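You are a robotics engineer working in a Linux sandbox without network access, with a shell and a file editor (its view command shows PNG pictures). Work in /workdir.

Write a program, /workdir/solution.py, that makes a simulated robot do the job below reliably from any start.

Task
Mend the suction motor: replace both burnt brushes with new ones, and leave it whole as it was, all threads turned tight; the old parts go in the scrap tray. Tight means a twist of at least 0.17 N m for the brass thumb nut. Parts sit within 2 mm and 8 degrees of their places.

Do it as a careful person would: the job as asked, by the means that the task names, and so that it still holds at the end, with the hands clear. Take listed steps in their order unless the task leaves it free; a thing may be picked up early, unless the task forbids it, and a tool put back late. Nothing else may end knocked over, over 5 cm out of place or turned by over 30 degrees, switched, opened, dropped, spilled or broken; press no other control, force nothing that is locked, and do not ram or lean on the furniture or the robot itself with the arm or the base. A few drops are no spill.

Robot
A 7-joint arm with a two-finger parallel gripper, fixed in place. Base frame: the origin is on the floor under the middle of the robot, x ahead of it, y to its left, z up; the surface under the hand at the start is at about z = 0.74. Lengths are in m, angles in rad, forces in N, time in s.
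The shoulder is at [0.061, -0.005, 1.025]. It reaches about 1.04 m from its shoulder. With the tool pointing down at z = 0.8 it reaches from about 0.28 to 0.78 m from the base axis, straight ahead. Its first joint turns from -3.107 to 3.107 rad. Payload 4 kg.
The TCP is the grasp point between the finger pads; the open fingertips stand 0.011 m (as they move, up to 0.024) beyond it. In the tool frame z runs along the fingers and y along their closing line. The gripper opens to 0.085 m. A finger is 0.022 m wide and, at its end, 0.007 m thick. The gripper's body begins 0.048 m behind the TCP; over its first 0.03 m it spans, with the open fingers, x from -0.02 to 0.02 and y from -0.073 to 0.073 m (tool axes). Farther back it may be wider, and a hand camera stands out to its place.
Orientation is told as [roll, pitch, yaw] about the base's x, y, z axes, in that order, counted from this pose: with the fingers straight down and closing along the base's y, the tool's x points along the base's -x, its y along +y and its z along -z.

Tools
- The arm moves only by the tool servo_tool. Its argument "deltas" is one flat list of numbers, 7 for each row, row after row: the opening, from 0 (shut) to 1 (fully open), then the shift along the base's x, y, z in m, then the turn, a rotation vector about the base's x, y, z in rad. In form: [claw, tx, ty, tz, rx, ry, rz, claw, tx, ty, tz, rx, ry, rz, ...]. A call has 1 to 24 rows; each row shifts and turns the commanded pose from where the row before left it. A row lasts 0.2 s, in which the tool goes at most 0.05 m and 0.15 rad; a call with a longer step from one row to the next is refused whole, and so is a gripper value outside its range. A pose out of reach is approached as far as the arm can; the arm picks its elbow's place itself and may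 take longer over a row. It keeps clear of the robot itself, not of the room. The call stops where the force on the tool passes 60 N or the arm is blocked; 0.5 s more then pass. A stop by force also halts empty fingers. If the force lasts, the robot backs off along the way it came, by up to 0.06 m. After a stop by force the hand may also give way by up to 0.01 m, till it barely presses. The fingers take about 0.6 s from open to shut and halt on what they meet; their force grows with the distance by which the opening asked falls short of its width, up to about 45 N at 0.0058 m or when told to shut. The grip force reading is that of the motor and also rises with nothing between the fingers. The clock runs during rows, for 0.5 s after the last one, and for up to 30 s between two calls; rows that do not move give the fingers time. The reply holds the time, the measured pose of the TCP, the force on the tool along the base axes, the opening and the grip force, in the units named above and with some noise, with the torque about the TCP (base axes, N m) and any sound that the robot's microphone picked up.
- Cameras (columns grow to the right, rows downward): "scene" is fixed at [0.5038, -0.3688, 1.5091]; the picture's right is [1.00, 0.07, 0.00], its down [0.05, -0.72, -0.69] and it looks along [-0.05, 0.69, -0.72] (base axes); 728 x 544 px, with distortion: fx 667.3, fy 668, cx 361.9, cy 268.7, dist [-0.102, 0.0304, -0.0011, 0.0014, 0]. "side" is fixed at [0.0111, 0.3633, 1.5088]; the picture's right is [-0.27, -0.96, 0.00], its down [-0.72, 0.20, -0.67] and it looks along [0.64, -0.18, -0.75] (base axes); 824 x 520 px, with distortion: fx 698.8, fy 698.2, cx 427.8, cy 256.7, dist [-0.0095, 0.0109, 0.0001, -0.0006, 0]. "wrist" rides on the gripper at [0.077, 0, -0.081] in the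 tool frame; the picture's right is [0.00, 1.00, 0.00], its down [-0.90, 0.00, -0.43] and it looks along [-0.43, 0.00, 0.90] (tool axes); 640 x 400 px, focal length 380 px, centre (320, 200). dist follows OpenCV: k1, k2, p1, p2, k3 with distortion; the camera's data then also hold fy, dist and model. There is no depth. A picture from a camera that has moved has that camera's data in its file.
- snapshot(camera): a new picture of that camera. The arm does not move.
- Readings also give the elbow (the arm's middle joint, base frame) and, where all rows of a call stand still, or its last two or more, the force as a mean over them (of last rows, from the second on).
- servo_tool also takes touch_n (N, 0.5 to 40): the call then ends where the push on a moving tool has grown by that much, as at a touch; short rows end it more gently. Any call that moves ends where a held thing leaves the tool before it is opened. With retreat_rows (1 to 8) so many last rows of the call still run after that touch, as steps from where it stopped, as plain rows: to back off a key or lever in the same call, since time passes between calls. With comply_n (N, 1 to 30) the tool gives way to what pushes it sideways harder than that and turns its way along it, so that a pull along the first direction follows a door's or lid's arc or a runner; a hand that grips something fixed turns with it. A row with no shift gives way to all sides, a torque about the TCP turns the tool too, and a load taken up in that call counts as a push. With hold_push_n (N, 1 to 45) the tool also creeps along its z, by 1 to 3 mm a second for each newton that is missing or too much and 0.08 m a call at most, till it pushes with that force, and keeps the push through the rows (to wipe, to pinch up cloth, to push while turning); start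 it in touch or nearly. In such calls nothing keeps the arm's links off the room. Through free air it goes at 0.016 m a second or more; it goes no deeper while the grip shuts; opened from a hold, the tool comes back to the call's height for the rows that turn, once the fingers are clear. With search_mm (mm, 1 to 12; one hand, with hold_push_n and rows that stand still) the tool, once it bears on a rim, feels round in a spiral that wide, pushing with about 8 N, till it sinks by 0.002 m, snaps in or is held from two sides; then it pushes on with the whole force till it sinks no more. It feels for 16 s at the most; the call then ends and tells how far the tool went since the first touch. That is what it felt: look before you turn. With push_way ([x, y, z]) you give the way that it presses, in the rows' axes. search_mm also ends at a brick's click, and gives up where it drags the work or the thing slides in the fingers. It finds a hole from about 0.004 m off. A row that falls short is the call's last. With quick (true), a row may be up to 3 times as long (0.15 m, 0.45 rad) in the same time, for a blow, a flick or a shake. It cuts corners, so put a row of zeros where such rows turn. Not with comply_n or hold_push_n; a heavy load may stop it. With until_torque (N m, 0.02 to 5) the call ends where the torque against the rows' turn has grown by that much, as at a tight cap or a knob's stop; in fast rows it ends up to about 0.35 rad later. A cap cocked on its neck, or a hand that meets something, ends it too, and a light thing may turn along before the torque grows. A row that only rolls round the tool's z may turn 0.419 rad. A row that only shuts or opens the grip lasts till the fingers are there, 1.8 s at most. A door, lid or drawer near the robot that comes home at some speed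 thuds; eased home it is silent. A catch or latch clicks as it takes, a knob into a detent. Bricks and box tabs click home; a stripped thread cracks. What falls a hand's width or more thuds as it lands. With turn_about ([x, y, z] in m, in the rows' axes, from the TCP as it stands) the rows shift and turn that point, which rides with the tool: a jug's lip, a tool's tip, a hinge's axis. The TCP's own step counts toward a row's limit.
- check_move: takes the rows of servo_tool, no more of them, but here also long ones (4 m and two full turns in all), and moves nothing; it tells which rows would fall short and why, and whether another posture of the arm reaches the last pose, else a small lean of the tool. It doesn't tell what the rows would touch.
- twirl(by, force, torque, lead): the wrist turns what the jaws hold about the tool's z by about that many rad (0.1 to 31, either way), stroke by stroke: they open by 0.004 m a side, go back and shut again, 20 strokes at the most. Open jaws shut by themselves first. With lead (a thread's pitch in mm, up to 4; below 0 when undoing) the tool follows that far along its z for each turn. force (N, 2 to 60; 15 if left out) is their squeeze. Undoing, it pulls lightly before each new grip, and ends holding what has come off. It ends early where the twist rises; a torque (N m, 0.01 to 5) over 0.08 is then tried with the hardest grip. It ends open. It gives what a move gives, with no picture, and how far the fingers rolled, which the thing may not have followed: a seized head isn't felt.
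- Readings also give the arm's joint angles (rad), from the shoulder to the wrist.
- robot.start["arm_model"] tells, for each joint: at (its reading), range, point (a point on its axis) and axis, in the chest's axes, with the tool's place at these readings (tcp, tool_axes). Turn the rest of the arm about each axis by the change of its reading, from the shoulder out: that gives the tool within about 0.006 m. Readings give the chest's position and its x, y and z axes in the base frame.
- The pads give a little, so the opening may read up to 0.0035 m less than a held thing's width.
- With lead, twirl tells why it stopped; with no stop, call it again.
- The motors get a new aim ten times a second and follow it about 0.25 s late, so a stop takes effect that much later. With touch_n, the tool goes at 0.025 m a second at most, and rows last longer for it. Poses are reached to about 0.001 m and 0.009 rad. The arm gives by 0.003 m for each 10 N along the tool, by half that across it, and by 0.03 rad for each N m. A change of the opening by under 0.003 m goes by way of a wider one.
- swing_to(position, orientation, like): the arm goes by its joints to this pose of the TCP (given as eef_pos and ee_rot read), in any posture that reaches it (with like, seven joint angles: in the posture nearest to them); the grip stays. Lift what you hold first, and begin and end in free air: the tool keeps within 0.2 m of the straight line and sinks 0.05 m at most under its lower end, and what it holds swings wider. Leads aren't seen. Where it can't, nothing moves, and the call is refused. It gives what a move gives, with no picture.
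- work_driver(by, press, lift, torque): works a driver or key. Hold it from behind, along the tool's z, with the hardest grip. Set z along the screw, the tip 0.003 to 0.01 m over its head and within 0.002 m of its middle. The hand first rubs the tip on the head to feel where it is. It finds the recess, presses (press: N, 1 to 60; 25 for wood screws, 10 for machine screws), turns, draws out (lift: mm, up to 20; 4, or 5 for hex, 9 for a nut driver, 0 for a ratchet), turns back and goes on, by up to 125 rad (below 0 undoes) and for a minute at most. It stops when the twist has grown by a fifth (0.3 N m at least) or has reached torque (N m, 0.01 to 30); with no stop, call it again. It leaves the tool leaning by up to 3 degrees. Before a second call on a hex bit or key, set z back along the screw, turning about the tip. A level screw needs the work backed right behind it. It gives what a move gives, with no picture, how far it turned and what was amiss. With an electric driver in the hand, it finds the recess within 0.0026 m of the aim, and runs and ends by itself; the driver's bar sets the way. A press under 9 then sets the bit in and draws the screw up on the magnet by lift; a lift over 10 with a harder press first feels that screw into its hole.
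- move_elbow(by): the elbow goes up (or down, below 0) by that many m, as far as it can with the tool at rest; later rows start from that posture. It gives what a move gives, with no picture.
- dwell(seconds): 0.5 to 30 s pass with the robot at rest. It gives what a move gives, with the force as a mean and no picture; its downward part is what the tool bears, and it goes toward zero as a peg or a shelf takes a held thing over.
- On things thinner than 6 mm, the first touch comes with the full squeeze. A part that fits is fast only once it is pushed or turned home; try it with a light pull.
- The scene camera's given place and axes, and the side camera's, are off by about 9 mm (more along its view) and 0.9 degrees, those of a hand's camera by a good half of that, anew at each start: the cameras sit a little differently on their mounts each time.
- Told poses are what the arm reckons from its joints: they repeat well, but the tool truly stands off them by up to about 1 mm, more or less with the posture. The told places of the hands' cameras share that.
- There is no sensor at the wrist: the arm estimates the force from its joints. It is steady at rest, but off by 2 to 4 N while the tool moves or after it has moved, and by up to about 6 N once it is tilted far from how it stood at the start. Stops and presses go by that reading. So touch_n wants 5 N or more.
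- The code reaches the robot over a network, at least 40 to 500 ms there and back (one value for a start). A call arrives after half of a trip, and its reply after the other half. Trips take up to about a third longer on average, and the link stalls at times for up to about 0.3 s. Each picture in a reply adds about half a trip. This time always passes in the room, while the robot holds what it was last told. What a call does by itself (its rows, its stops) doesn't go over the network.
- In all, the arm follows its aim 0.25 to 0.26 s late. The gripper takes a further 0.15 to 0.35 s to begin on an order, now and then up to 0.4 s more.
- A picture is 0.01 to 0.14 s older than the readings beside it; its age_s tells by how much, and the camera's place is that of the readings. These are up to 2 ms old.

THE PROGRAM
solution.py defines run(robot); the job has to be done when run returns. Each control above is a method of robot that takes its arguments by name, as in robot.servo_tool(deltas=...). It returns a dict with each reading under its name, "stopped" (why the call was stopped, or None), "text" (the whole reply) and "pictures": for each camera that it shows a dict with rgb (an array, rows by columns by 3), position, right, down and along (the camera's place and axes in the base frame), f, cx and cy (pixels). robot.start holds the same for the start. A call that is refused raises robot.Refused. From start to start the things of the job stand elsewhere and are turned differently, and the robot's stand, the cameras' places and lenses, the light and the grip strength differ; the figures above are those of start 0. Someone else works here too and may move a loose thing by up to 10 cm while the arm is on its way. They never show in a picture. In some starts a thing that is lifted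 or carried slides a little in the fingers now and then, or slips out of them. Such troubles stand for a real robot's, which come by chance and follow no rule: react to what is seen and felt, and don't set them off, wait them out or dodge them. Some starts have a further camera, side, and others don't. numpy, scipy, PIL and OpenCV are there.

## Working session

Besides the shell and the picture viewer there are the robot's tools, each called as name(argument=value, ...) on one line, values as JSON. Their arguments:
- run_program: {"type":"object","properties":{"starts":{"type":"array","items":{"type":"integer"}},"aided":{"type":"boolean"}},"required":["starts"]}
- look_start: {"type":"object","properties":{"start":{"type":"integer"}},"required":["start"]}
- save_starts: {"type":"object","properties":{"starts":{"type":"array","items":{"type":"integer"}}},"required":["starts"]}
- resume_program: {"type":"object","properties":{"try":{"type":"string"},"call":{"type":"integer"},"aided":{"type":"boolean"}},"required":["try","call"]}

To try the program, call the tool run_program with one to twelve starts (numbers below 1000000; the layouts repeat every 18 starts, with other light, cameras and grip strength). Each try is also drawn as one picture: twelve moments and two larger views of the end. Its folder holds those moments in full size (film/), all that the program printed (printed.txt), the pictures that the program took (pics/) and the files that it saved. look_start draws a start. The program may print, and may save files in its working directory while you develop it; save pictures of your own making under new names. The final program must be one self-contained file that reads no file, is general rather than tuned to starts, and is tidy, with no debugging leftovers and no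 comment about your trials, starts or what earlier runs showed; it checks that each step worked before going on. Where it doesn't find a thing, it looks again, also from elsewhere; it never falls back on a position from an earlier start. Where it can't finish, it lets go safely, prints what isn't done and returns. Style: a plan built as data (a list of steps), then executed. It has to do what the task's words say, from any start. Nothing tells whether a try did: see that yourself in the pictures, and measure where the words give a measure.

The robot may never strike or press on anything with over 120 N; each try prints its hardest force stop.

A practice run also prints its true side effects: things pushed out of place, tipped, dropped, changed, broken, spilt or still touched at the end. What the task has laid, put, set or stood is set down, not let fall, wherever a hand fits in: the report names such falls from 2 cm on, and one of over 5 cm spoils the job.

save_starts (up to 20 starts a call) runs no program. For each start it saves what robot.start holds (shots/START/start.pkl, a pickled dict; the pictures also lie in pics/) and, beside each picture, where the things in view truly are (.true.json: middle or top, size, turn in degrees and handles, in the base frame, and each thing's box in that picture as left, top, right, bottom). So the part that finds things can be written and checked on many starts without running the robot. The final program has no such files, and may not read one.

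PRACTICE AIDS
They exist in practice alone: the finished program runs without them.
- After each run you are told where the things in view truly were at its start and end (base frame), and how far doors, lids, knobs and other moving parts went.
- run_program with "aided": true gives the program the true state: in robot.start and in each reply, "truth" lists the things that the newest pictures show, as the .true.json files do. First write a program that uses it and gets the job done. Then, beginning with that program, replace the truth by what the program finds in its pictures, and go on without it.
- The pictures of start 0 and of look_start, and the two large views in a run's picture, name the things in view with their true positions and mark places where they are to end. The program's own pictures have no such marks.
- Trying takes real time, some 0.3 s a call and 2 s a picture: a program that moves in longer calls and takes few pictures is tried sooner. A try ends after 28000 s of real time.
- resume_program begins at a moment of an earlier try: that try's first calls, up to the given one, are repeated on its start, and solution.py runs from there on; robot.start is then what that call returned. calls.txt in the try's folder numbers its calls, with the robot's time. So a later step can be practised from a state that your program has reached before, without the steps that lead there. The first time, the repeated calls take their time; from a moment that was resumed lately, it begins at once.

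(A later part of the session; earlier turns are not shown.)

```bash
cd /workdir && cat src/c1_picture.py src/c2_fit.py src/c3_calibrate.py src/c4_parts.py
```

```text
# ------------------------------------------------------------------------------- pictures

MAT_TINT = np.array([-0.47, -0.32])


class Picture:
    """A picture with its camera: pose has the axes right, down and along."""

    def __init__(self, data, tool=None, width=None):
        self.rgb = np.asarray(data["rgb"], np.float32)
        self.focal = np.array([data["f"], data.get("fy", data["f"])])
        self.centre = np.array([data["cx"], data["cy"]]) - 0.5
        self.distortion = data.get("dist")
        axes = np.column_stack([data["right"], data["down"], data["along"]])
        self.pose = shift(*data["position"]) @ turn(*Rotation.from_matrix(axes).as_rotvec())
        self.tool = tool
        self.fingers = [] if tool is None else finger_bodies(tool, width)

    def pixels(self, points, pose=None):
        """Where points of the base frame show. Those behind the camera land far outside."""
        local = carry_points(inv(self.pose if pose is None else pose), points)
        flat = local[..., :2] / np.maximum(local[..., 2:], 0.005)
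        if self.distortion is not None:
            k1, k2, p1, p2, k3 = self.distortion
            x, y = flat[..., 0], flat[..., 1]
            r2 = np.minimum(x * x + y * y, 1.0)
            gain = 1 + r2 * (k1 + r2 * (k2 + r2 * k3))
            flat = np.stack([x * gain + 2 * p1 * x * y + p2 * (r2 + 2 * x * x),
                             y * gain + 2 * p2 * x * y + p1 * (r2 + 2 * y * y)], -1)
        return flat * self.focal + self.centre

    def point_at(self, pixel, height):
        """The point at this height that a pixel of the hand camera shows."""
        ray = self.pose[:3, :3] @ np.r_[(pixel - self.centre) / self.focal, 1.0]
        return self.pose[:3, 3] + ray * (height - self.pose[2, 3]) / ray[2]

    def inside(self, pixels, margin=0):
        size = np.array(self.rgb.shape[1::-1])
        return np.all((pixels >= margin) & (pixels <= size - 1 - margin), -1)

    def within(self, mask, points):
        """For each point, whether it shows in the picture where the mask is set."""
        pixels = self.pixels(points)
        seen = self.inside(pixels)
        index = np.rint(pixels * seen[..., None]).astype(int)
        return mask[index[..., 1], index[..., 0]] & seen

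    def shows(self, colour, points):
        return self.within(self.colours[colour], points)

    def paint(self, canvas, prism, pose, corner=0):
        outline = cv2.convexHull(((self.pixels(carry_points(pose, prism.corners)) - corner) * 16).astype(np.int32))
        cv2.fillConvexPoly(canvas, outline, 1, shift=4)

    def mask_of(self, bodies, margin=3):
        """The pixels that these bodies take up."""
        canvas = np.zeros(self.rgb.shape[:2], np.uint8)
        for prisms, pose in bodies:
            for prism in prisms:
                if carry_points(inv(self.pose) @ pose, prism.middle)[2] > 0:
                    self.paint(canvas, prism, pose)
        return cv2.dilate(canvas, np.ones((2 * margin + 1,) * 2)) > 0

    @cached_property
    def colours(self):
        """A mask for each colour of the job. The bench's green mat sets the white balance."""
        smooth = cv2.GaussianBlur(self.rgb, (0, 0), 0.7) + 6
        tint = np.log(smooth[..., [0, 2]] / smooth[..., 1:2])
        green = (tint[..., 0] < -0.25) & (tint[..., 1] < -0.12) & (smooth[..., 1] > 45)
        light = smooth.max(-1) / 140
        if green.mean() > 0.03:
            tint -= np.clip(np.median(tint[green], 0) - MAT_TINT, -0.2, 0.2)
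            light *= 140 / np.median(smooth[green][:, 1])
        red, blue = tint[..., 0], tint[..., 1]
        masks = {
            "mat": (red < -0.2) & (blue < -0.1) & (blue > -0.6) & (light > 0.2),
            "wood": (red > 0.05) & (red < 0.5) & (blue < -0.17) & (blue > -0.75) & (light > 0.5),
            "brass": (red < 0.65) & (red - blue > 0.6) | (abs(red) < 0.5) & (blue < -0.6),
            "yellow": (red > -0.08) & (red < 0.45) & (blue < -0.6) & (light > 0.5),
            "blue": (blue > 0.05) & (blue - red > 0.35),
            "red": (red > 0.35) & (blue > -0.3),
            "pale": (abs(red) < 0.2) & (abs(blue) < 0.2) & (light > 0.5),
        }
        masks["dark"] = (light < 0.65) & (red > -0.2) & ~masks["blue"] & (blue > -0.6)
        return masks


def square(half_x, half_y, z, count=7):
    side = np.linspace(-1, 1, count)
    points = np.vstack([grid(side, [-1, 1], [0]), grid([-1, 1], side[1:-1], [0])])
    return points * [half_x, half_y, 0] + [0, 0, z]


# Patterns for the big things: (weight, colour, points in the thing's frame).
MOTOR_PATTERN = [
    (2.0, "wood", square(0.069, 0.074, 0.009) + [0, 0.005, 0]),
    (1.0, "mat", square(0.084, 0.089, 0.005) + [0, 0.005, 0]),
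    (-1.0, "wood", grid([-0.02, 0.02], [-0.02, 0.02], [0.02, 0.05])),
    (-1.0, "mat", grid([-0.02, 0.02], [-0.02, 0.02], [0.02, 0.06])),
    (0.5, "pale", grid([-0.012, 0.012], [-0.012, 0.012], [0.137])),
    (0.3, "pale", grid([0.04, 0.05, 0.06], [0.05, 0.06], [0.035])),
    (0.7, "yellow", grid([-0.005, 0.005], [-0.051, -0.041, 0.041, 0.051], [0.14])),
]
TRAY_PATTERN = [
    (1.0, "yellow", square(0.051, 0.046, 0.027)),
    (0.5, "yellow", square(0.03, 0.025, 0.02, 3)),
    (-1.0, "yellow", square(0.061, 0.056, 0.028)),
    (0.5, "mat", square(0.07, 0.065, 0.014)),
]
LEAFLET_PATTERN = [
    (1.0, "pale", carry_points(turn(x=-LEAFLET_LEAN), grid(span(0.16, 0.02), [0], [0.003, 0.013]))),
    (1.0, "mat", grid(span(0.16, 0.02), [-0.012, -0.003], [0])),
]


def match_pattern(pattern, pictures, places, yaws):
    """The level pose at which the pictures agree best with the pattern, and how well, up to 1."""
    scores = np.zeros((len(yaws), len(places)))
    for (row, yaw), (weight, colour, points) in product(enumerate(yaws), pattern):
        spread = places[:, None] + carry_points(turn(z=yaw), points)
        scores[row] += weight * np.mean([p.shows(colour, spread).mean(1) for p in pictures], 0)
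    rows, columns = np.nonzero(scores > scores.max() - 0.03)
    best = np.c_[places[columns], 0.05 * yaws[rows]]
    middle = norm(best - np.median(best, 0), axis=1).argmin()
    return level(places[columns[middle]], yaws[rows[middle]]), scores.max() / sum(max(w, 0) for w, _, _ in pattern)


def match_near(pattern, pictures, pose, distance, angle, steps=8, turns=6):
    places = pose[:3, 3] + grid(span(distance, distance / steps), span(distance, distance / steps), [0])
    return match_pattern(pattern, pictures, places, yaw_of(pose) + span(angle, angle / turns))


def spot_motor(pictures, shoulder):
    """Roughly where the motor stands, or None."""
    places = grid(shoulder[0] + span(0.8, 0.016), shoulder[1] + span(0.8, 0.016), [BENCH_Z])
    places = places[abs(norm(places[:, :2] - shoulder[:2], axis=1) - 0.53) < 0.27]
    rim = places[:, None] + MOTOR_PATTERN[0][2]
    guesses = []
    for picture in pictures:
        likely = places[picture.shows("wood", rim).mean(1) > 0.12]
        if len(likely):
            pose, _ = match_pattern(MOTOR_PATTERN, [picture], likely, np.arange(24) * np.pi / 12)
            guesses.append(match_near(MOTOR_PATTERN, [picture], pose, 0.016, 0.2, 5))
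    pose, score = max(guesses, key=lambda guess: guess[1], default=(None, 0))
    return pose if score > 0.5 else None


# --------------------------------------------------------------------------- edge fitting
# A body is a pair (list of prisms, pose).
# A view is (picture, camera pose, bodies to fit, other bodies that may hide them).

def hidden(points, eye, bodies):
    covered = np.zeros(len(points), bool)
    for prisms, pose in bodies:
        local, local_eye = carry_points(inv(pose), points), carry_points(inv(pose), eye)
        for prism in prisms:
            covered |= prism.hides(local, local_eye)
    return covered


def visible_edges(view, body):
    picture, camera, bodies, others = view
    prisms, pose = body
    eye = carry_points(inv(pose), camera[:3, 3])
    edges = np.vstack([prism.edges(eye, 3 * norm(eye - prism.middle) / picture.focal[0])
                       for prism in prisms if prism.traced])
    points = carry_points(pose, edges[:, :3])
    return edges[picture.inside(picture.pixels(points, camera), 5)
                 & ~hidden(points, camera[:3, 3], bodies + others)]


def nearest_edges(picture, pixels, normals, spread):
    """How far along each normal the picture has an edge, and how much to trust it."""
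    steps = np.arange(-np.ceil(2.5 * spread) - 2, np.ceil(2.5 * spread) + 2.1, 0.5)
    tangents = normals[:, ::-1] * [1, -1]
    line = pixels[:, None] + steps[:, None] * normals[:, None]
    profile = np.mean([cv2.remap(picture.rgb, (line + k * tangents[:, None]).astype(np.float32), None,
                                 cv2.INTER_CUBIC, borderMode=cv2.BORDER_REPLICATE)
                       for k in (-2, -1, 0, 1, 2)], 0)
    slope = norm(profile[:, 2:] - profile[:, :-2], axis=2)
    left, peak, right = slope[:, :-2], slope[:, 1:-1], slope[:, 2:]
    is_peak = (peak > left) & (peak >= right)
    offsets = steps[2:-2] + 0.25 * (right - left) / np.where(is_peak, 2 * peak - left - right, np.inf)
    contrast = peak / (5 + 0.12 * profile[:, 2:-2].mean(2))
    trust = is_peak * contrast ** 2 / (1 + contrast ** 2) * np.exp(-0.5 * (offsets / spread) ** 2)
    total = trust.sum(1) + 1e-9
    return (trust * offsets).sum(1) / total, np.minimum(total, 1)


def fit_edges(views_of, prior, spreads=(3, 2, 1.5, 1, 0.8, 0.8)):
    """Finds the numbers x for which the bodies of views_of(x) lie on the pictures' edges.

    prior holds the expected size of each number, and spreads the search distances in pixels.
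    Also returns, for each body of each view, the share of its edges that were found.
    """
    prior = np.array(prior, float)
    x = np.zeros(len(prior))
    for stage, spread in enumerate(spreads):
        views = views_of(x * prior)
        if stage % 3 == 0:
            edges = [[visible_edges(view, body) for body in view[2]] for view in views]
        varied = [views_of((x + 0.01 * unit) * prior) for unit in np.eye(len(x))]
        matrix, vector, support = np.eye(len(x)), -x, []
        for v, (picture, camera, bodies, _) in enumerate(views):
            support.append([0.0] * len(bodies))
            for b, (_, pose) in enumerate(bodies):
                points, ways = edges[v][b][:, :3], edges[v][b][:, 3:]
                if len(points) < 6:
                    continue
                pixels = picture.pixels(carry_points(pose, points), camera)
                ahead = picture.pixels(carry_points(pose, points + 0.001 * ways), camera) - pixels
                normals = ahead[:, ::-1] * [1, -1] / (norm(ahead, axis=1, keepdims=True) + 1e-9)
                offsets, trust = nearest_edges(picture, pixels, normals, spread)
                moved = np.array([picture.pixels(carry_points(other[v][2][b][1], points), other[v][1])
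                                  for other in varied])
                jacobian = ((moved - pixels) * normals).sum(2) / 0.01
                weighted = jacobian * trust / (1.5 * spread) ** 2
                matrix, vector = matrix + weighted @ jacobian.T, vector + weighted @ offsets
                support[v][b] = np.mean(trust > 0.3)
        x = x + np.linalg.solve(matrix, vector)
    return x * prior, support


def pivoted(pose, change, height):
    """The pose nudged about the point at this height on its axis."""
    return nudged(pose @ shift(z=height), change) @ shift(z=-height)


def fit_stack(picture, pose, stack, prior, spreads):
    """Fits bodies that are fixed to each other, as one. Returns the pose and the edges' support."""
    def views_of(x):
        moved = pivoted(pose, x, 0.1)
        return [(picture, picture.pose, [(prisms, moved @ seat) for prisms, seat in stack], picture.fingers)]
    change, support = fit_edges(views_of, prior, spreads)
    return pivoted(pose, change, 0.1), np.mean(support)


def calibrate(pictures, motor, stack):
    """Finds the hand camera's true mount and the motor's pose from pictures taken all round it.

    Each picture is fitted alone, which gives a first mount; then all are fitted together.
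    Returns the mount, the motor's pose and the edges' support.
    """
    marks = grid([-0.05, 0.05], [-0.05, 0.05], [0.03, 0.13])
    seen = []
    for picture in pictures:
        picture.pose = picture.tool @ CAMERA_MOUNT
        guess, _ = match_near(MOTOR_PATTERN, [picture], motor, 0.03, 0.1, 10)
        pose, _ = max((fit_stack(picture, guess @ shift(z=rise), stack, [0.005] * 3 + [0.012, 0.012, 0.04],
                                 (6, 5, 4, 3, 2, 1.5, 1, 1)) for rise in (-0.006, 0, 0.006)),
                      key=lambda fit: fit[1])
        seen.append(carry_points(inv(picture.pose) @ pose, marks))

    def misses(x):
        camera, places = nudged(CAMERA_MOUNT, x[:6]), carry_points(motor @ level(x[6:9], x[9]), marks)
        gaps = [carry_points(p.tool @ camera, points) - places for p, points in zip(pictures, seen)]
        return np.r_[np.ravel(gaps) / 0.001, x[:6] / 0.01, x[8] / 0.0005]
    first = least_squares(misses, np.zeros(10), loss="soft_l1").x
    mount, motor = nudged(CAMERA_MOUNT, first[:6]), motor @ level(first[6:9], first[9])

    def views_of(x):
        views, stands = [], motor @ level(x[6:9], x[9])
        for picture, slack in zip(pictures, x[10:].reshape(-1, 6)):
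            views.append((picture, nudged(picture.tool, slack) @ nudged(mount, x[:6]),
                          [(prisms, stands @ seat) for prisms, seat in stack], picture.fingers))
        return views
    prior = [0.003] * 3 + [0.01] * 3 + [0.003, 0.003, 0.0001, 0.02] + ([0.0003] * 3 + [0.001] * 3) * len(pictures)
    x, support = fit_edges(views_of, prior, (4, 3, 2, 1.5, 1, 0.8, 0.8))
    return nudged(mount, x[:6]), motor @ level(x[6:9], x[9]), np.mean(support)


def measure_motor(picture, board, motor, stack, others):
    """The motor's pose as this picture shows it, and its edges' support. It has play in its cradle."""
    def moved(pose, x):
        return pivoted(motor, x[:6], 0.11) @ inv(motor) @ pose

    def views_of(x):
        bodies = [(prisms, moved(motor @ seat, x)) for prisms, seat in stack]
        return [(picture, picture.pose, bodies + [(BOARD, moved(board @ level((*x[6:8], 0), x[8]), x))], others)]
    x, support = fit_edges(views_of, [0.002, 0.002, 0.0007, 0.002, 0.002, 0.02, 0.001, 0.001, 0.02],
                           (4, 3, 2, 1.5, 1, 0.8))
    height = carry_points(moved(motor, x), 0.11 * UP)
    return level(height - 0.11 * UP, yaw_of(moved(motor, x))), support[0][0]


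# -------------------------------------------------------------------------- finding parts

def render(picture, kind, pose):
    """The part's prisms, numbered from 1, in a window of the picture; and that window."""
    pixels = picture.pixels(carry_points(pose, kind.corners))
    size = np.array(picture.rgb.shape[1::-1])
    low = np.clip(pixels.min(0) - 6, 0, size - 1).astype(int)
    high = np.clip(pixels.max(0) + 7, low + 1, size).astype(int)
    labels = np.zeros((high - low)[::-1], np.uint8)
    eye = carry_points(inv(pose), picture.pose[:3, 3])
    for index, prism in enumerate(kind.prisms):
        shape = np.zeros_like(labels)
        picture.paint(shape, prism, pose, low)
        covers = np.array([True] + [other.behind(prism, eye) for other in kind.prisms[:index]])
        labels[(shape > 0) & covers[labels]] = index + 1
    return labels, np.s_[low[1]:high[1], low[0]:high[0]]


def likeness(picture, kind, pose, ignored):
    """How well the picture's colours agree with the part at this pose, up to 1."""
    labels, window = render(picture, kind, pose)
    counted = ~ignored[window]
    agree = sum((picture.colours[prism.colour][window] & counted & (labels == number)).sum()
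                for number, prism in enumerate(kind.prisms, 1) if prism.colour)
    around = (cv2.dilate(labels, np.ones((11, 11))) > 0) & (labels == 0)
    stray = (picture.colours[kind.colour][window] & counted & around).sum()
    return (agree - stray) / max((counted & (labels > 0)).sum(), 0.6 * (labels > 0).sum(), 100)


def blobs(picture, kind, ignored):
    """The middles of the patches on the mat that have the part's colour and about its size."""
    mask = (picture.colours[kind.colour] & ~ignored).astype(np.uint8)
    _, labels, stats, middles = cv2.connectedComponentsWithStats(
        cv2.morphologyEx(mask, cv2.MORPH_CLOSE, np.ones((9, 9))))
    for number in np.flatnonzero(stats[1:, cv2.CC_STAT_AREA] > 40) + 1:
        point = picture.point_at(middles[number], BENCH_Z + kind.middle[2])
        reach = kind.radius * picture.focal[0] / carry_points(inv(picture.pose), point)[2]
        around = point + square(kind.radius + 0.012, kind.radius + 0.012, 0)
        on_mat = picture.shows("mat", around).sum() > 0.55 * picture.within(~ignored, around).sum()
        if on_mat and stats[number, cv2.CC_STAT_AREA] > 0.2 * reach ** 2 and stats[number, 2:4].max() < 4.5 * reach:
            yield np.argwhere((labels == number) & (mask > 0)).mean(0)[::-1]


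def laid_over(picture, kind, attitude, pixel, floor):
    """The pose in which the part lies on the floor with its main colour centred on the pixel."""
    pose = kind.resting(attitude @ shift(*-kind.middle), floor)
    height = carry_points(pose, kind.middle)[2]
    target = picture.point_at(pixel, height)
    pose = shift(*target[:2]) @ pose
    labels, (rows, columns) = render(picture, kind, pose)
    main = np.argwhere(np.array([False] + [prism.colour == kind.colour for prism in kind.prisms])[labels])
    drawn = main.mean(0)[::-1] + [columns.start, rows.start] if len(main) else pixel
    return shift(*target - picture.point_at(drawn, height)) @ pose


def fit_part(picture, kind, pose, axes, prior, others):
    """Fits a part by shifts and turns along these axes. Returns its pose and its edges' support."""
    frame = shift(*carry_points(pose, kind.pinch) - axes[:3, 3]) @ axes
    local = inv(frame) @ pose
    change, support = fit_edges(
        lambda x: [(picture, picture.pose, [(kind.prisms, nudged(frame, x) @ local)], others)], prior)
    return nudged(frame, change) @ local, support[0][0]


def find_loose(picture, kind, others, ignored):
    """The poses of the parts of this kind that lie in view, each with a score up to 1."""
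    found = []
    for pixel in blobs(picture, kind, ignored):
        guesses = []
        for rest in kind.rests:
            looks_round = kind.spins == ROUND and abs(rest[2, 2]) > 0.99
            poses = [laid_over(picture, kind, turn(z=yaw) @ rest, pixel, BENCH_Z)
                     for yaw in np.arange(1 if looks_round else 24) * np.pi / 12]
            scores = [likeness(picture, kind, pose, ignored) for pose in poses]
            best = int(np.argmax(scores))
            guesses += [(scores[best], poses[index]) for index in {best, (best + 12) % len(poses)}]
        least = max(max(score for score, _ in guesses) - 0.15, 0.3)
        fits = [fit_part(picture, kind, pose, shift(), [0.003, 0.003, 0, 0, 0, 0.15], others)
                for score, pose in guesses if score > least]
        scored = [(0.6 * likeness(picture, kind, pose, ignored) + 0.35 * support + 0.05 * (pose[2, 2] > 0.9), pose)
                  for pose, support in fits]
        found += sorted(scored, key=lambda item: item[0])[-1:]
    return found


def measure_held(picture, kind, expected):
    """The pose of the held part in the tool's frame, and a score up to 1."""
    ignored = picture.mask_of(picture.fingers, 0)
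    scored = []
    for slide in span(0.006, 0.002):
        pose, support = fit_part(picture, kind, picture.tool @ shift(x=slide) @ expected, picture.tool,
                                 [0.002, 0.001, 0.0004, 0.005, 0.01, 0.005], picture.fingers)
        scored.append((inv(picture.tool) @ pose, 0.4 * likeness(picture, kind, pose, ignored) + 0.6 * support))
    return max(scored, key=lambda item: item[1])
```

```bash
cd /workdir; cat dev/calls.py dev/show.py dev/t9.py dev/t8.py; ls runs
```

```text
import pickle,sys,numpy as np
np.set_printoptions(precision=2,suppress=True,linewidth=200)
L=pickle.load(open(f'/workdir/runs/{sys.argv[1]}/log.pkl','rb'))['log']; t0,t1=map(float,sys.argv[2:4]); st=int(sys.argv[4]) if len(sys.argv)>4 else 1
for n,k,o,c in [l for l in L if t0<=l[2].get('t',-1)<=t1][::st]:
    d=np.reshape(k.get('deltas',[0]*7),(-1,7))
    print(c,o['t'],n[:5],len(d),f'{d[0,0]*85:.0f}',(d[:,1:4].sum(0)*1000).round(1),f'{d[:,6].sum():.2f} |',np.array(o['eef_pos'])*1000,f"w{o['grip_width']*1000:.1f}",'F',np.array(o['wrist_force']).round(0),'q',np.array(o['joint angles'])[[2,3,4,6]],f"e{o['elbow'][2]:.2f}",(o['stopped'] or '')[:45])
# show.py cols scale run:idx[m][@x,y,w,h] ...   (m = colour masks)
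exec(open('/workdir/dev/lib.py').read())
ims=[]; R={}; sc=float(sys.argv[2])
for a in sys.argv[3:]:
    if ':' in a: r,a=a.split(':')
    a,_,box=a.partition('@'); R.setdefault(r,None); R[r]=R[r] or Run(r); m,p=R[r].at(int(a.rstrip('mb')))
    im=cm(p) if a.endswith('m') else cv2.resize(np.dstack([m.bench.bare[::-1,::-1]*200]*3).astype(np.uint8),(400,400),interpolation=0) if a.endswith('b') else p.rgb[...,::-1].astype(np.uint8)
    if box: x,y,w,h=map(int,box.split(',')); im=cv2.resize(im[y:y+h,x:x+w],(640,640*h//w),interpolation=cv2.INTER_CUBIC)
    im=cv2.resize(im,None,fx=sc,fy=sc,interpolation=cv2.INTER_AREA); cv2.putText(im,f'{r[9:]}#{a}',(4,16),0,.55,(0,0,255),2); ims.append(im)
mont(ims,int(sys.argv[1]),'/workdir/dev/v.jpg')
# t9.py run idx part ... : loose finder, drawn
exec(open('/workdir/dev/lib.py').read())
ims=[]
for a in sys.argv[1:]:
    r,i,n=a.split(':'); R=Run(r); m,p=R.at(int(i)); b=m.bench; q=b.parts[n]; o=b.fixtures()+p.fingers
    f=sorted(find_loose(p,q.kind,o,p.mask_of(o,1)),key=lambda t:-t[0]); print(a,[(round(s,2),F(T)) for s,T in f],R.truth(int(i),{'nut':'nut','new':'blue','bur':'burnt','fan':'fan','bra':'bracket'}[n[:3]]))
    T=f[0][1] if f else q.pose; c=np.clip(p.pixels(carry_points(T,q.kind.middle)).astype(int),60,[580,340]); box=(c[0]-60,c[1]-60,c[0]+60,c[1]+60)
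    ims+=[draw((p,p.pose,[(q.kind.prisms,T)],o),box,2.5),cv2.resize(cm(p)[box[1]:box[3],box[0]:box[2]],None,fx=2.5,fy=2.5,interpolation=0)]
mont(ims,4,'dev/v.jpg')
exec(open('/workdir/dev/lib.py').read())
for r in sys.argv[1:]:
    R=Run(r)
    for i,d in enumerate(R.pics):
        if d.get('who',[''])[-1]=='fit':
            m,p=R.at(i); M=m.see_motor(p); b=m.bench
            if b.parts['bracket'].place=='motor': continue
            print(r[-7:],i,*[f'{(inv(M)@x[0])[:2,3]*1000} {x[1]:.2f}' for q in b.at('motor') if q.kind is NEW_BRUSH for x in [max((fit_part(p,q.kind,M@q.seat@shift(x=s),M,[.002,.001,0,0,0,.02],p.fingers+b.fixtures(q)) for s in (-.002,0,.002)),key=lambda t:t[1])]],[round(norm(np.array(t[0][:2])-M[:2,3])*1000,1) for t in R.truth(i,'blue') if t[0][2]>.8],[t[0][2] for t in R.truth(i,'blue')])
002_start0
003_start0
004_start0
005_start0
006_start0
007_start0
008_start0
009_start0
012_start0
012_start11
012_start14
012_start2
012_start3
012_start4
013_start0
014_start0
015_start0
016_start0
017_start20
017_start21
017_start23
017_start32
```

View /workdir/start0/pics/000_scene.png

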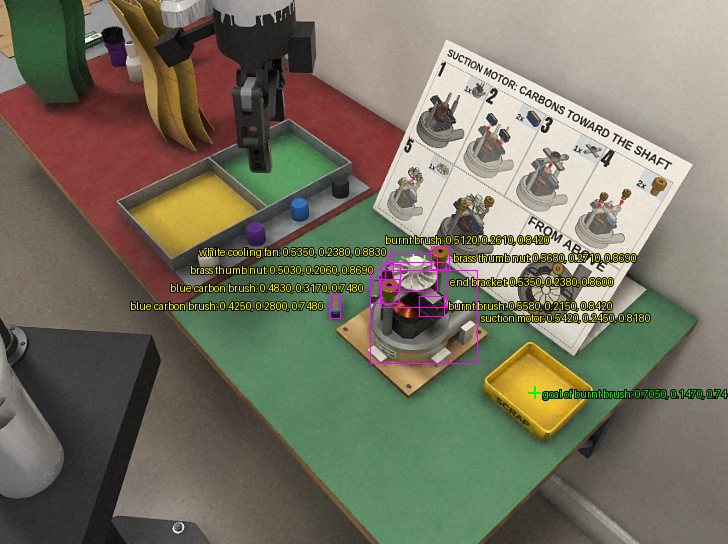

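```bash
cd /workdir && head -70 runs/017_start20/trace.txt | cut -c1-170; python3 dev/calls.py 017_start20 75 215 | cut -c1-170
```

```text
   0.0 == find the motor and the scrap tray
   8.6 pic#2 call 4 survey w=85.1 elbow 1.39
  12.7 pic#3 call 6 survey w=85.1 elbow 1.41
  14.2 pic#4 call 8 survey w=85.1 elbow 1.39
  19.7 pic#5 call 10 survey w=85.1 elbow 1.40
  21.2 pic#6 call 12 survey w=85.1 elbow 1.41
  21.2 calibrate  -> <74.3 -3.4 -75.6 y90.7 l-0.0,-25.5> <497.2 -160.6 740.0 y-90.3 l0.0,0.0> 0.93 cpu4.4
  21.2 find_tray <552.2 -346.8 740.0 y87.2 l0.0,0.0> <0.0 150.0 0.0 y-0.0 l0.0,0.0> -> 
  21.2 == pull the fan off
  29.6 pic#7 call 16 take_out w=27.1 elbow 1.40
  29.6 measure_motor  -> <497.3 -161.0 740.4 y-90.2 l0.0,0.0> 0.84
  32.4 feel <497.3 -161.0 908.9 y89.8 l0.0,0.0v><497.3 -160.7 908.4 y89.6 l0.0,0.1v>  -> 0.0006
  36.5    call 20 [0.4979, -0.16, 0.9285] heard: pop
  36.5 feel <497.3 -161.0 928.9 y89.8 l0.0,0.0v><497.9 -160.0 928.5 y89.6 l0.0,0.1v> heard: pop -> 0.0012
  36.5 pic#8 call 21 take_out w=17.9 elbow 1.39
  36.5 measure_held  -> <-0.2 -0.0 37.2 y-180.0 l-0.2,-0.5v> 0.86
  36.5 choose_parking  -> <521.1 -16.5 777.3 y114.9 l-0.5,-0.2v>
  39.2 pic#9 call 24 park w=17.9 elbow 1.41
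  39.2 measure_held  -> <-0.3 -0.0 37.3 y-180.0 l-0.3,-0.7v> 0.94
  39.2 choose_parking  -> <515.1 -16.6 777.4 y114.9 l-0.5,-0.2v>
  43.1 feel <515.1 -16.6 775.4 y114.9 l-0.5,-0.2v><515.3 -16.3 777.5 y114.9 l-0.3,-0.1v>  -> 0.0021
  46.4 pic#10 call 29 park w=26.9 elbow 1.36
  46.4 find_loose  -> 0.42 <653.4 -19.2 764.6 y-135.9 l-28.4,29.3v> 0.96 <515.1 -16.4 740.0 y-0.5 l0.0,0.0> 0.32 <617.7 131.0 740.0 y0.7 l0.0,0.0>
  46.4 == undo the first thumb nut
  52.2 pic#11 call 34 take_out w=31.5 elbow 1.41
  52.2 measure_motor  -> <497.4 -160.9 740.5 y-90.3 l0.0,0.0> 0.92
  54.9 feel <451.4 -160.6 895.5 y89.7 l0.0,0.0v><451.3 -161.0 895.4 y89.7 l0.0,0.0v>  -> 0.0004
 166.4 feel <451.4 -160.6 909.6 y-59.1 l0.0,0.0v><451.7 -160.9 914.4 y-58.9 l0.2,-0.0v>  -> 0.0048
 180.8 feel <451.4 -160.6 911.4 y-59.1 l0.0,0.0v><451.2 -160.9 909.9 y-59.0 l0.3,0.0v> stopped in row 5: the force on the tool changed by -> 0.0015
 196.7 feel <451.3 -160.3 914.7 y-59.0 l-0.3,0.0v><451.6 -159.7 912.2 y-59.1 l-0.3,-0.0v>  -> 0.0026
 212.1 feel <451.3 -160.3 914.8 y-59.0 l-0.3,0.1v><451.7 -159.7 914.2 y-58.9 l-0.5,0.0v>  -> 0.0009
 214.7 feel <451.3 -160.3 933.8 y-59.0 l-0.3,0.1v><451.5 -160.4 933.1 y-58.9 l-0.5,0.0v>  -> 0.0007
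 214.7 pic#12 call 94 take_out w=22.8 elbow 1.26
 214.7 measure_held  -> <3.4 -0.2 39.1 y0.0 l0.0,0.0v> 0.69
 214.7 choose_parking  -> <371.4 -187.9 779.1 y-90.3 l0.0,0.0v>
 217.4 pic#13 call 97 park w=22.8 elbow 1.31
 217.4 measure_held  -> <2.8 -0.4 39.5 y0.0 l0.1,-0.2v> 0.70
 217.4 choose_parking  -> <371.5 -187.4 779.5 y-90.3 l0.0,0.0v>
 221.1 feel <371.5 -187.4 777.5 y-90.3 l0.0,0.0v><371.9 -187.5 783.1 y-90.2 l0.1,-0.1v> stopped in row 6: the force on the tool changed by -> 0.0056
 223.7 pic#14 call 102 park w=31.5 elbow 1.26
 223.7 find_loose  -> 0.94 <372.0 -188.8 740.0 y2.5 l0.0,0.0>
 223.7 == undo the second thumb nut
 232.3 pic#15 call 107 take_out w=31.5 elbow 1.36
 232.3 measure_motor  -> <496.6 -161.1 740.8 y-89.7 l0.0,0.0> 0.86
 235.0 feel <542.6 -160.9 895.8 y90.3 l0.0,0.0v><542.6 -160.8 895.9 y90.1 l0.1,-0.2v>  -> 0.0001
 354.8 feel <542.3 -161.0 913.0 y-55.2 l-0.1,-0.1v><542.1 -162.3 914.5 y-55.2 l0.4,-0.1v>  -> 0.0020
 357.6 feel <542.3 -161.0 932.0 y-55.2 l-0.1,-0.1v><542.2 -161.7 933.7 y-55.2 l0.4,-0.1v>  -> 0.0018
 357.6 pic#16 call 152 take_out w=22.3 elbow 1.29
 357.6 measure_held  -> <1.7 -0.1 39.3 y-0.0 l-0.1,0.7v> 0.68
 357.6 choose_parking  -> <454.1 -287.2 779.3 y-152.9 l-0.2,0.4v>
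 362.1 pic#17 call 155 park w=22.3 elbow 1.36
 362.1 measure_held  -> <1.6 -0.2 39.7 y0.0 l-0.2,1.2v> 0.76
 362.1 choose_parking  -> <454.5 -287.2 779.7 y-152.9 l-0.5,0.9v>
 366.2 feel <454.5 -287.2 777.7 y-152.9 l-0.5,0.9v><454.7 -287.2 784.0 y-152.9 l-0.5,0.8v> stopped in row 8: the force on the tool changed by -> 0.0063
 369.1 pic#18 call 160 park w=31.5 elbow 1.31
 369.1 find_loose  -> 0.94 <454.2 -288.3 740.0 y-0.8 l0.0,0.0> 0.95 <371.9 -188.0 740.0 y-1.3 l0.0,0.0>
 369.1 == lift the end bracket off
 376.7 pic#19 call 165 take_out w=35.7 elbow 1.39
 376.7 measure_motor  -> <497.3 -161.2 740.4 y-90.2 l0.0,0.0> 0.86
 379.4 feel <497.3 -161.2 882.9 y89.8 l0.0,0.0v><497.0 -161.8 883.0 y89.9 l0.1,-0.0v>  -> 0.0007
 385.5 feel <497.3 -161.2 922.9 y89.8 l0.0,0.0v><496.7 -161.4 922.8 y89.9 l0.1,-0.1v>  -> 0.0007
 385.5 pic#20 call 170 take_out w=26.5 elbow 1.39
 385.5 measure_held  -> <-0.5 -0.0 31.5 y-179.7 l-0.0,0.8v> 0.78
 385.5 choose_parking  -> <346.9 -287.5 771.6 y72.0 l1.0,-0.3v>
 389.3 pic#21 call 173 park w=26.5 elbow 1.42
 389.3 measure_held  -> <-0.5 -0.0 31.5 y-179.8 l0.0,0.7v> 0.78
 389.3 choose_parking  -> <358.9 -305.3 771.6 y71.5 l0.5,-0.2v>
 395.4 feel <358.9 -305.3 769.6 y71.5 l0.5,-0.2v><358.8 -305.8 772.0 y71.7 l0.3,-0.2v> stopped in row 8: the force on the tool changed by -> 0.0024
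 397.9 pic#22 call 179 park w=36.1 elbow 1.37
 397.9 find_loose  -> 0.45 <246.5 -340.3 763.6 y15.1 l6.9,-25.5v> 0.82 <358.9 -305.0 740.0 y71.7 l0.0,0.0> 0.47 <248.1 -220.5 763.6 y31.2 l13.7,-22.6v>
45 77.5 servo 13 15 [0.  0.  0.8] 5.00 | [ 450.8 -161.7  897.7] w22.8 F [-5.  0. -4.] q [-1.55  1.79  1.06  1.53] e1.24 
46 79.2 servo 1 32 [0. 0. 0.] -0.00 | [ 450.9 -162.1  897.8] w31.5 F [ 0. -1. -2.] q [-1.55  1.79  1.06  1.53] e1.24 
47 83.5 servo 13 32 [0. 0. 0.] -5.00 | [ 451.5 -160.   898.4] w31.5 F [-2. -1. -1.] q [ 1.61  1.84 -1.   -1.52] e1.25 
48 85.5 servo 1 15 [0. 0. 0.] 0.00 | [ 452.  -160.7  898.6] w22.3 F [ 1. -2.  0.] q [ 1.61  1.84 -1.   -1.52] e1.25 
49 89.9 servo 13 15 [0.  0.  0.8] 5.00 | [ 451.2 -161.2  898.7] w22.3 F [-5.  0. -4.] q [-1.45  1.78  0.99  1.59] e1.27 
50 91.5 servo 1 32 [0. 0. 0.] 0.00 | [ 451.2 -161.1  898.8] w31.3 F [-3. -0. -2.] q [-1.45  1.78  0.98  1.59] e1.27 
51 95.9 servo 13 32 [0. 0. 0.] -5.00 | [ 451.5 -160.6  899.7] w31.3 F [-1. -1. -1.] q [ 1.61  1.84 -0.99 -1.53] e1.25 
52 97.9 servo 1 15 [0. 0. 0.] 0.00 | [ 451.2 -160.2  899.6] w22.8 F [-0.  0. -1.] q [ 1.6   1.84 -0.99 -1.52] e1.25 
53 102.3 servo 13 15 [0.  0.  0.8] 5.00 | [ 451.2 -161.1  900.2] w22.8 F [-4.  0. -6.] q [-1.46  1.78  0.99  1.59] e1.27 
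54 104.0 servo 1 32 [0. 0. 0.] 0.00 | [ 451.1 -161.2  900.1] w31.5 F [ 0.  0. -1.] q [-1.46  1.78  0.99  1.59] e1.27 
55 108.4 servo 13 32 [0. 0. 0.] -5.00 | [ 451.8 -160.5  900.7] w31.5 F [ 0. -1. -1.] q [ 1.58  1.84 -0.97 -1.55] e1.26 
56 109.6 servo 1 15 [0. 0. 0.] 0.00 | [ 451.9 -160.8  900.6] w22.8 F [-1. -2. -1.] q [ 1.57  1.84 -0.97 -1.55] e1.26 
57 114.0 servo 13 15 [0.  0.  0.8] 5.00 | [ 451.  -161.5  901.2] w22.3 F [-5.  1. -4.] q [-1.54  1.78  1.04  1.54] e1.25 
58 116.0 servo 1 32 [0. 0. 0.] 0.00 | [ 451.1 -161.7  901.3] w31.3 F [-0.  1. -0.] q [-1.54  1.78  1.04  1.55] e1.25 
59 120.4 servo 13 32 [0. 0. 0.] -5.00 | [ 451.7 -160.4  902.3] w31.3 F [-1.  1. -1.] q [ 1.62  1.84 -1.   -1.53] e1.25 
60 121.7 servo 1 15 [0. 0. 0.] 0.00 | [ 451.3 -160.7  902. ] w22.8 F [-1.  0. -2.] q [ 1.62  1.84 -0.99 -1.52] e1.25 
61 125.9 servo 13 15 [0.  0.  0.8] 5.00 | [ 451.  -161.2  902.6] w22.8 F [-2. -1. -4.] q [-1.55  1.78  1.04  1.54] e1.25 
62 128.5 servo 1 32 [0. 0. 0.] 0.00 | [ 451.  -161.1  902.5] w31.5 F [ 0.  0. -1.] q [-1.54  1.78  1.04  1.54] e1.25 
63 133.0 servo 13 32 [0. 0. 0.] -5.00 | [ 451.7 -160.3  903.6] w31.5 F [-2.  0. -2.] q [ 1.59  1.84 -0.98 -1.54] e1.26 
64 135.4 servo 1 15 [0. 0. 0.] 0.00 | [ 451.6 -160.4  903.4] w22.8 F [-0. -0. -1.] q [ 1.59  1.84 -0.98 -1.54] e1.26 
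65 139.8 servo 13 15 [0.  0.  0.8] 5.00 | [ 451.3 -161.5  903.7] w22.3 F [-3.  0. -4.] q [-1.48  1.78  0.99  1.58] e1.27 
66 141.4 servo 1 32 [0. 0. 0.] 0.00 | [ 451.4 -161.3  903.8] w31.3 F [-1.  1.  0.] q [-1.48  1.78  0.99  1.58] e1.27 
67 145.8 servo 13 32 [0. 0. 0.] -5.00 | [ 451.7 -159.9  905. ] w31.3 F [-1. -2. -0.] q [ 1.49  1.83 -0.9  -1.62] e1.29 
68 147.6 servo 1 15 [0. 0. 0.] -0.00 | [ 451.7 -160.3  905. ] w22.8 F [-1. -2.  0.] q [ 1.49  1.83 -0.9  -1.62] e1.29 
69 152.0 servo 13 15 [0.  0.  0.8] 5.00 | [ 451.8 -161.5  907.6] w22.8 F [-3.  1.  1.] q [-1.51  1.77  1.01  1.57] e1.26 
70 153.3 servo 1 32 [0. 0. 0.] 0.00 | [ 451.5 -160.   906.2] w31.5 F [-1.  1. -1.] q [-1.51  1.77  1.01  1.57] e1.26 
71 157.9 servo 13 32 [0. 0. 0.] -5.00 | [ 451.5 -160.5  906.4] w31.5 F [-1.  0. -2.] q [ 1.56  1.83 -0.95 -1.56] e1.27 
72 159.8 servo 1 15 [0. 0. 0.] -0.00 | [ 451.6 -160.5  906. ] w22.8 F [-2.  1. -2.] q [ 1.56  1.83 -0.95 -1.56] e1.27 
73 164.2 servo 13 15 [0.  0.  0.8] 5.00 | [ 451.7 -161.3  907.5] w22.8 F [-2.  1. -1.] q [-1.56  1.77  1.04  1.55] e1.25 
74 166.4 servo 8 15 [0. 0. 7.] -0.00 | [ 451.7 -160.9  914.4] w22.8 F [-1.  0. -1.] q [-1.57  1.76  1.03  1.55] e1.25 
75 167.3 servo 1 15 [ 0.  0. -7.] -0.00 | [ 451.3 -160.4  907.6] w22.3 F [-1. -0. -1.] q [-1.56  1.77  1.04  1.54] e1.25 
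76 168.5 servo 1 32 [0. 0. 0.] 0.00 | [ 451.4 -160.4  907.7] w31.5 F [-0.  1. -1.] q [-1.56  1.77  1.04  1.54] e1.25 
77 172.9 servo 13 32 [0. 0. 0.] -5.00 | [ 452.1 -160.2  907.3] w31.5 F [-2.  0. -0.] q [ 1.54  1.83 -0.93 -1.59] e1.28 
78 174.8 servo 1 15 [0. 0. 0.] -0.00 | [ 452.  -160.1  907.1] w22.8 F [-2. -0.  0.] q [ 1.53  1.83 -0.93 -1.59] e1.28 
79 179.2 servo 13 15 [ 0.  -0.   0.8] 5.00 | [ 450.4 -161.   909.5] w22.8 F [-5.  1.  0.] q [-1.49  1.77  0.98  1.59] e1.27 
80 180.8 servo 8 15 [0. 0. 7.] 0.00 | [ 451.2 -160.9  909.9] w22.8 F [-2. -0. -1.] q [-1.49  1.77  0.98  1.59] e1.27 stopped in row 5: the force on the tool chang
81 181.7 servo 1 15 [ 0.2  0.3 -5.5] -0.00 | [ 451.3 -160.1  909.4] w22.8 F [-5.  0. 10.] q [-1.48  1.77  0.99  1.58] e1.27 
82 183.7 servo 1 32 [0. 0. 0.] 0.00 | [ 451.3 -160.1  909.5] w31.3 F [-2.  1. -1.] q [-1.48  1.77  0.99  1.58] e1.27 
83 188.1 servo 13 32 [0. 0. 0.] -5.00 | [ 451.7 -160.5  904.5] w31.3 F [-2.  0.  0.] q [ 1.49  1.84 -0.9  -1.62] e1.29 
84 190.0 servo 1 15 [0. 0. 0.] -0.00 | [ 451.7 -160.7  904.3] w22.8 F [-0.  0. -2.] q [ 1.49  1.84 -0.9  -1.61] e1.29 
85 194.4 servo 13 15 [0.  0.  0.8] 5.00 | [ 451.4 -160.6  906.7] w22.8 F [-4.  1. -2.] q [-1.51  1.78  1.01  1.57] e1.26 
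86 196.7 servo 8 15 [0. 0. 7.] -0.00 | [ 451.6 -159.7  912.2] w22.8 F [-2. -1. -3.] q [-1.51  1.77  1.    1.57] e1.27 
87 197.6 servo 1 15 [ 0.  0. -7.] -0.00 | [ 451.2 -160.1  905.5] w22.3 F [-3. -0. -1.] q [-1.5   1.78  1.01  1.56] e1.26 
88 199.0 servo 1 32 [0. 0. 0.] 0.00 | [ 451.2 -160.1  905.6] w31.5 F [-2.  1. -1.] q [-1.5   1.78  1.01  1.56] e1.26 
89 203.5 servo 13 32 [0. 0. 0.] -5.00 | [ 452.1 -160.2  905.9] w31.3 F [ 0.  0. -2.] q [ 1.57  1.83 -0.95 -1.57] e1.27 
90 205.4 servo 1 15 [0. 0. 0.] 0.00 | [ 451.9 -160.3  905.8] w22.8 F [-1.  0. -2.] q [ 1.56  1.83 -0.94 -1.57] e1.27 
91 209.8 servo 13 15 [0.  0.  0.8] 5.00 | [ 451.  -160.3  907.5] w22.8 F [-4. -0.  0.] q [-1.56  1.77  1.04  1.54] e1.25 
92 212.1 servo 8 15 [0. 0. 7.] 0.00 | [ 451.7 -159.7  914.2] w22.8 F [-1.  0. -1.] q [-1.56  1.76  1.03  1.54] e1.25 
93 214.7 servo 10 15 [ 0.  0. 19.] -0.00 | [ 451.5 -160.4  933.1] w22.8 F [ 0. -1. -3.] q [-1.58  1.73  1.    1.57] e1.26 
```

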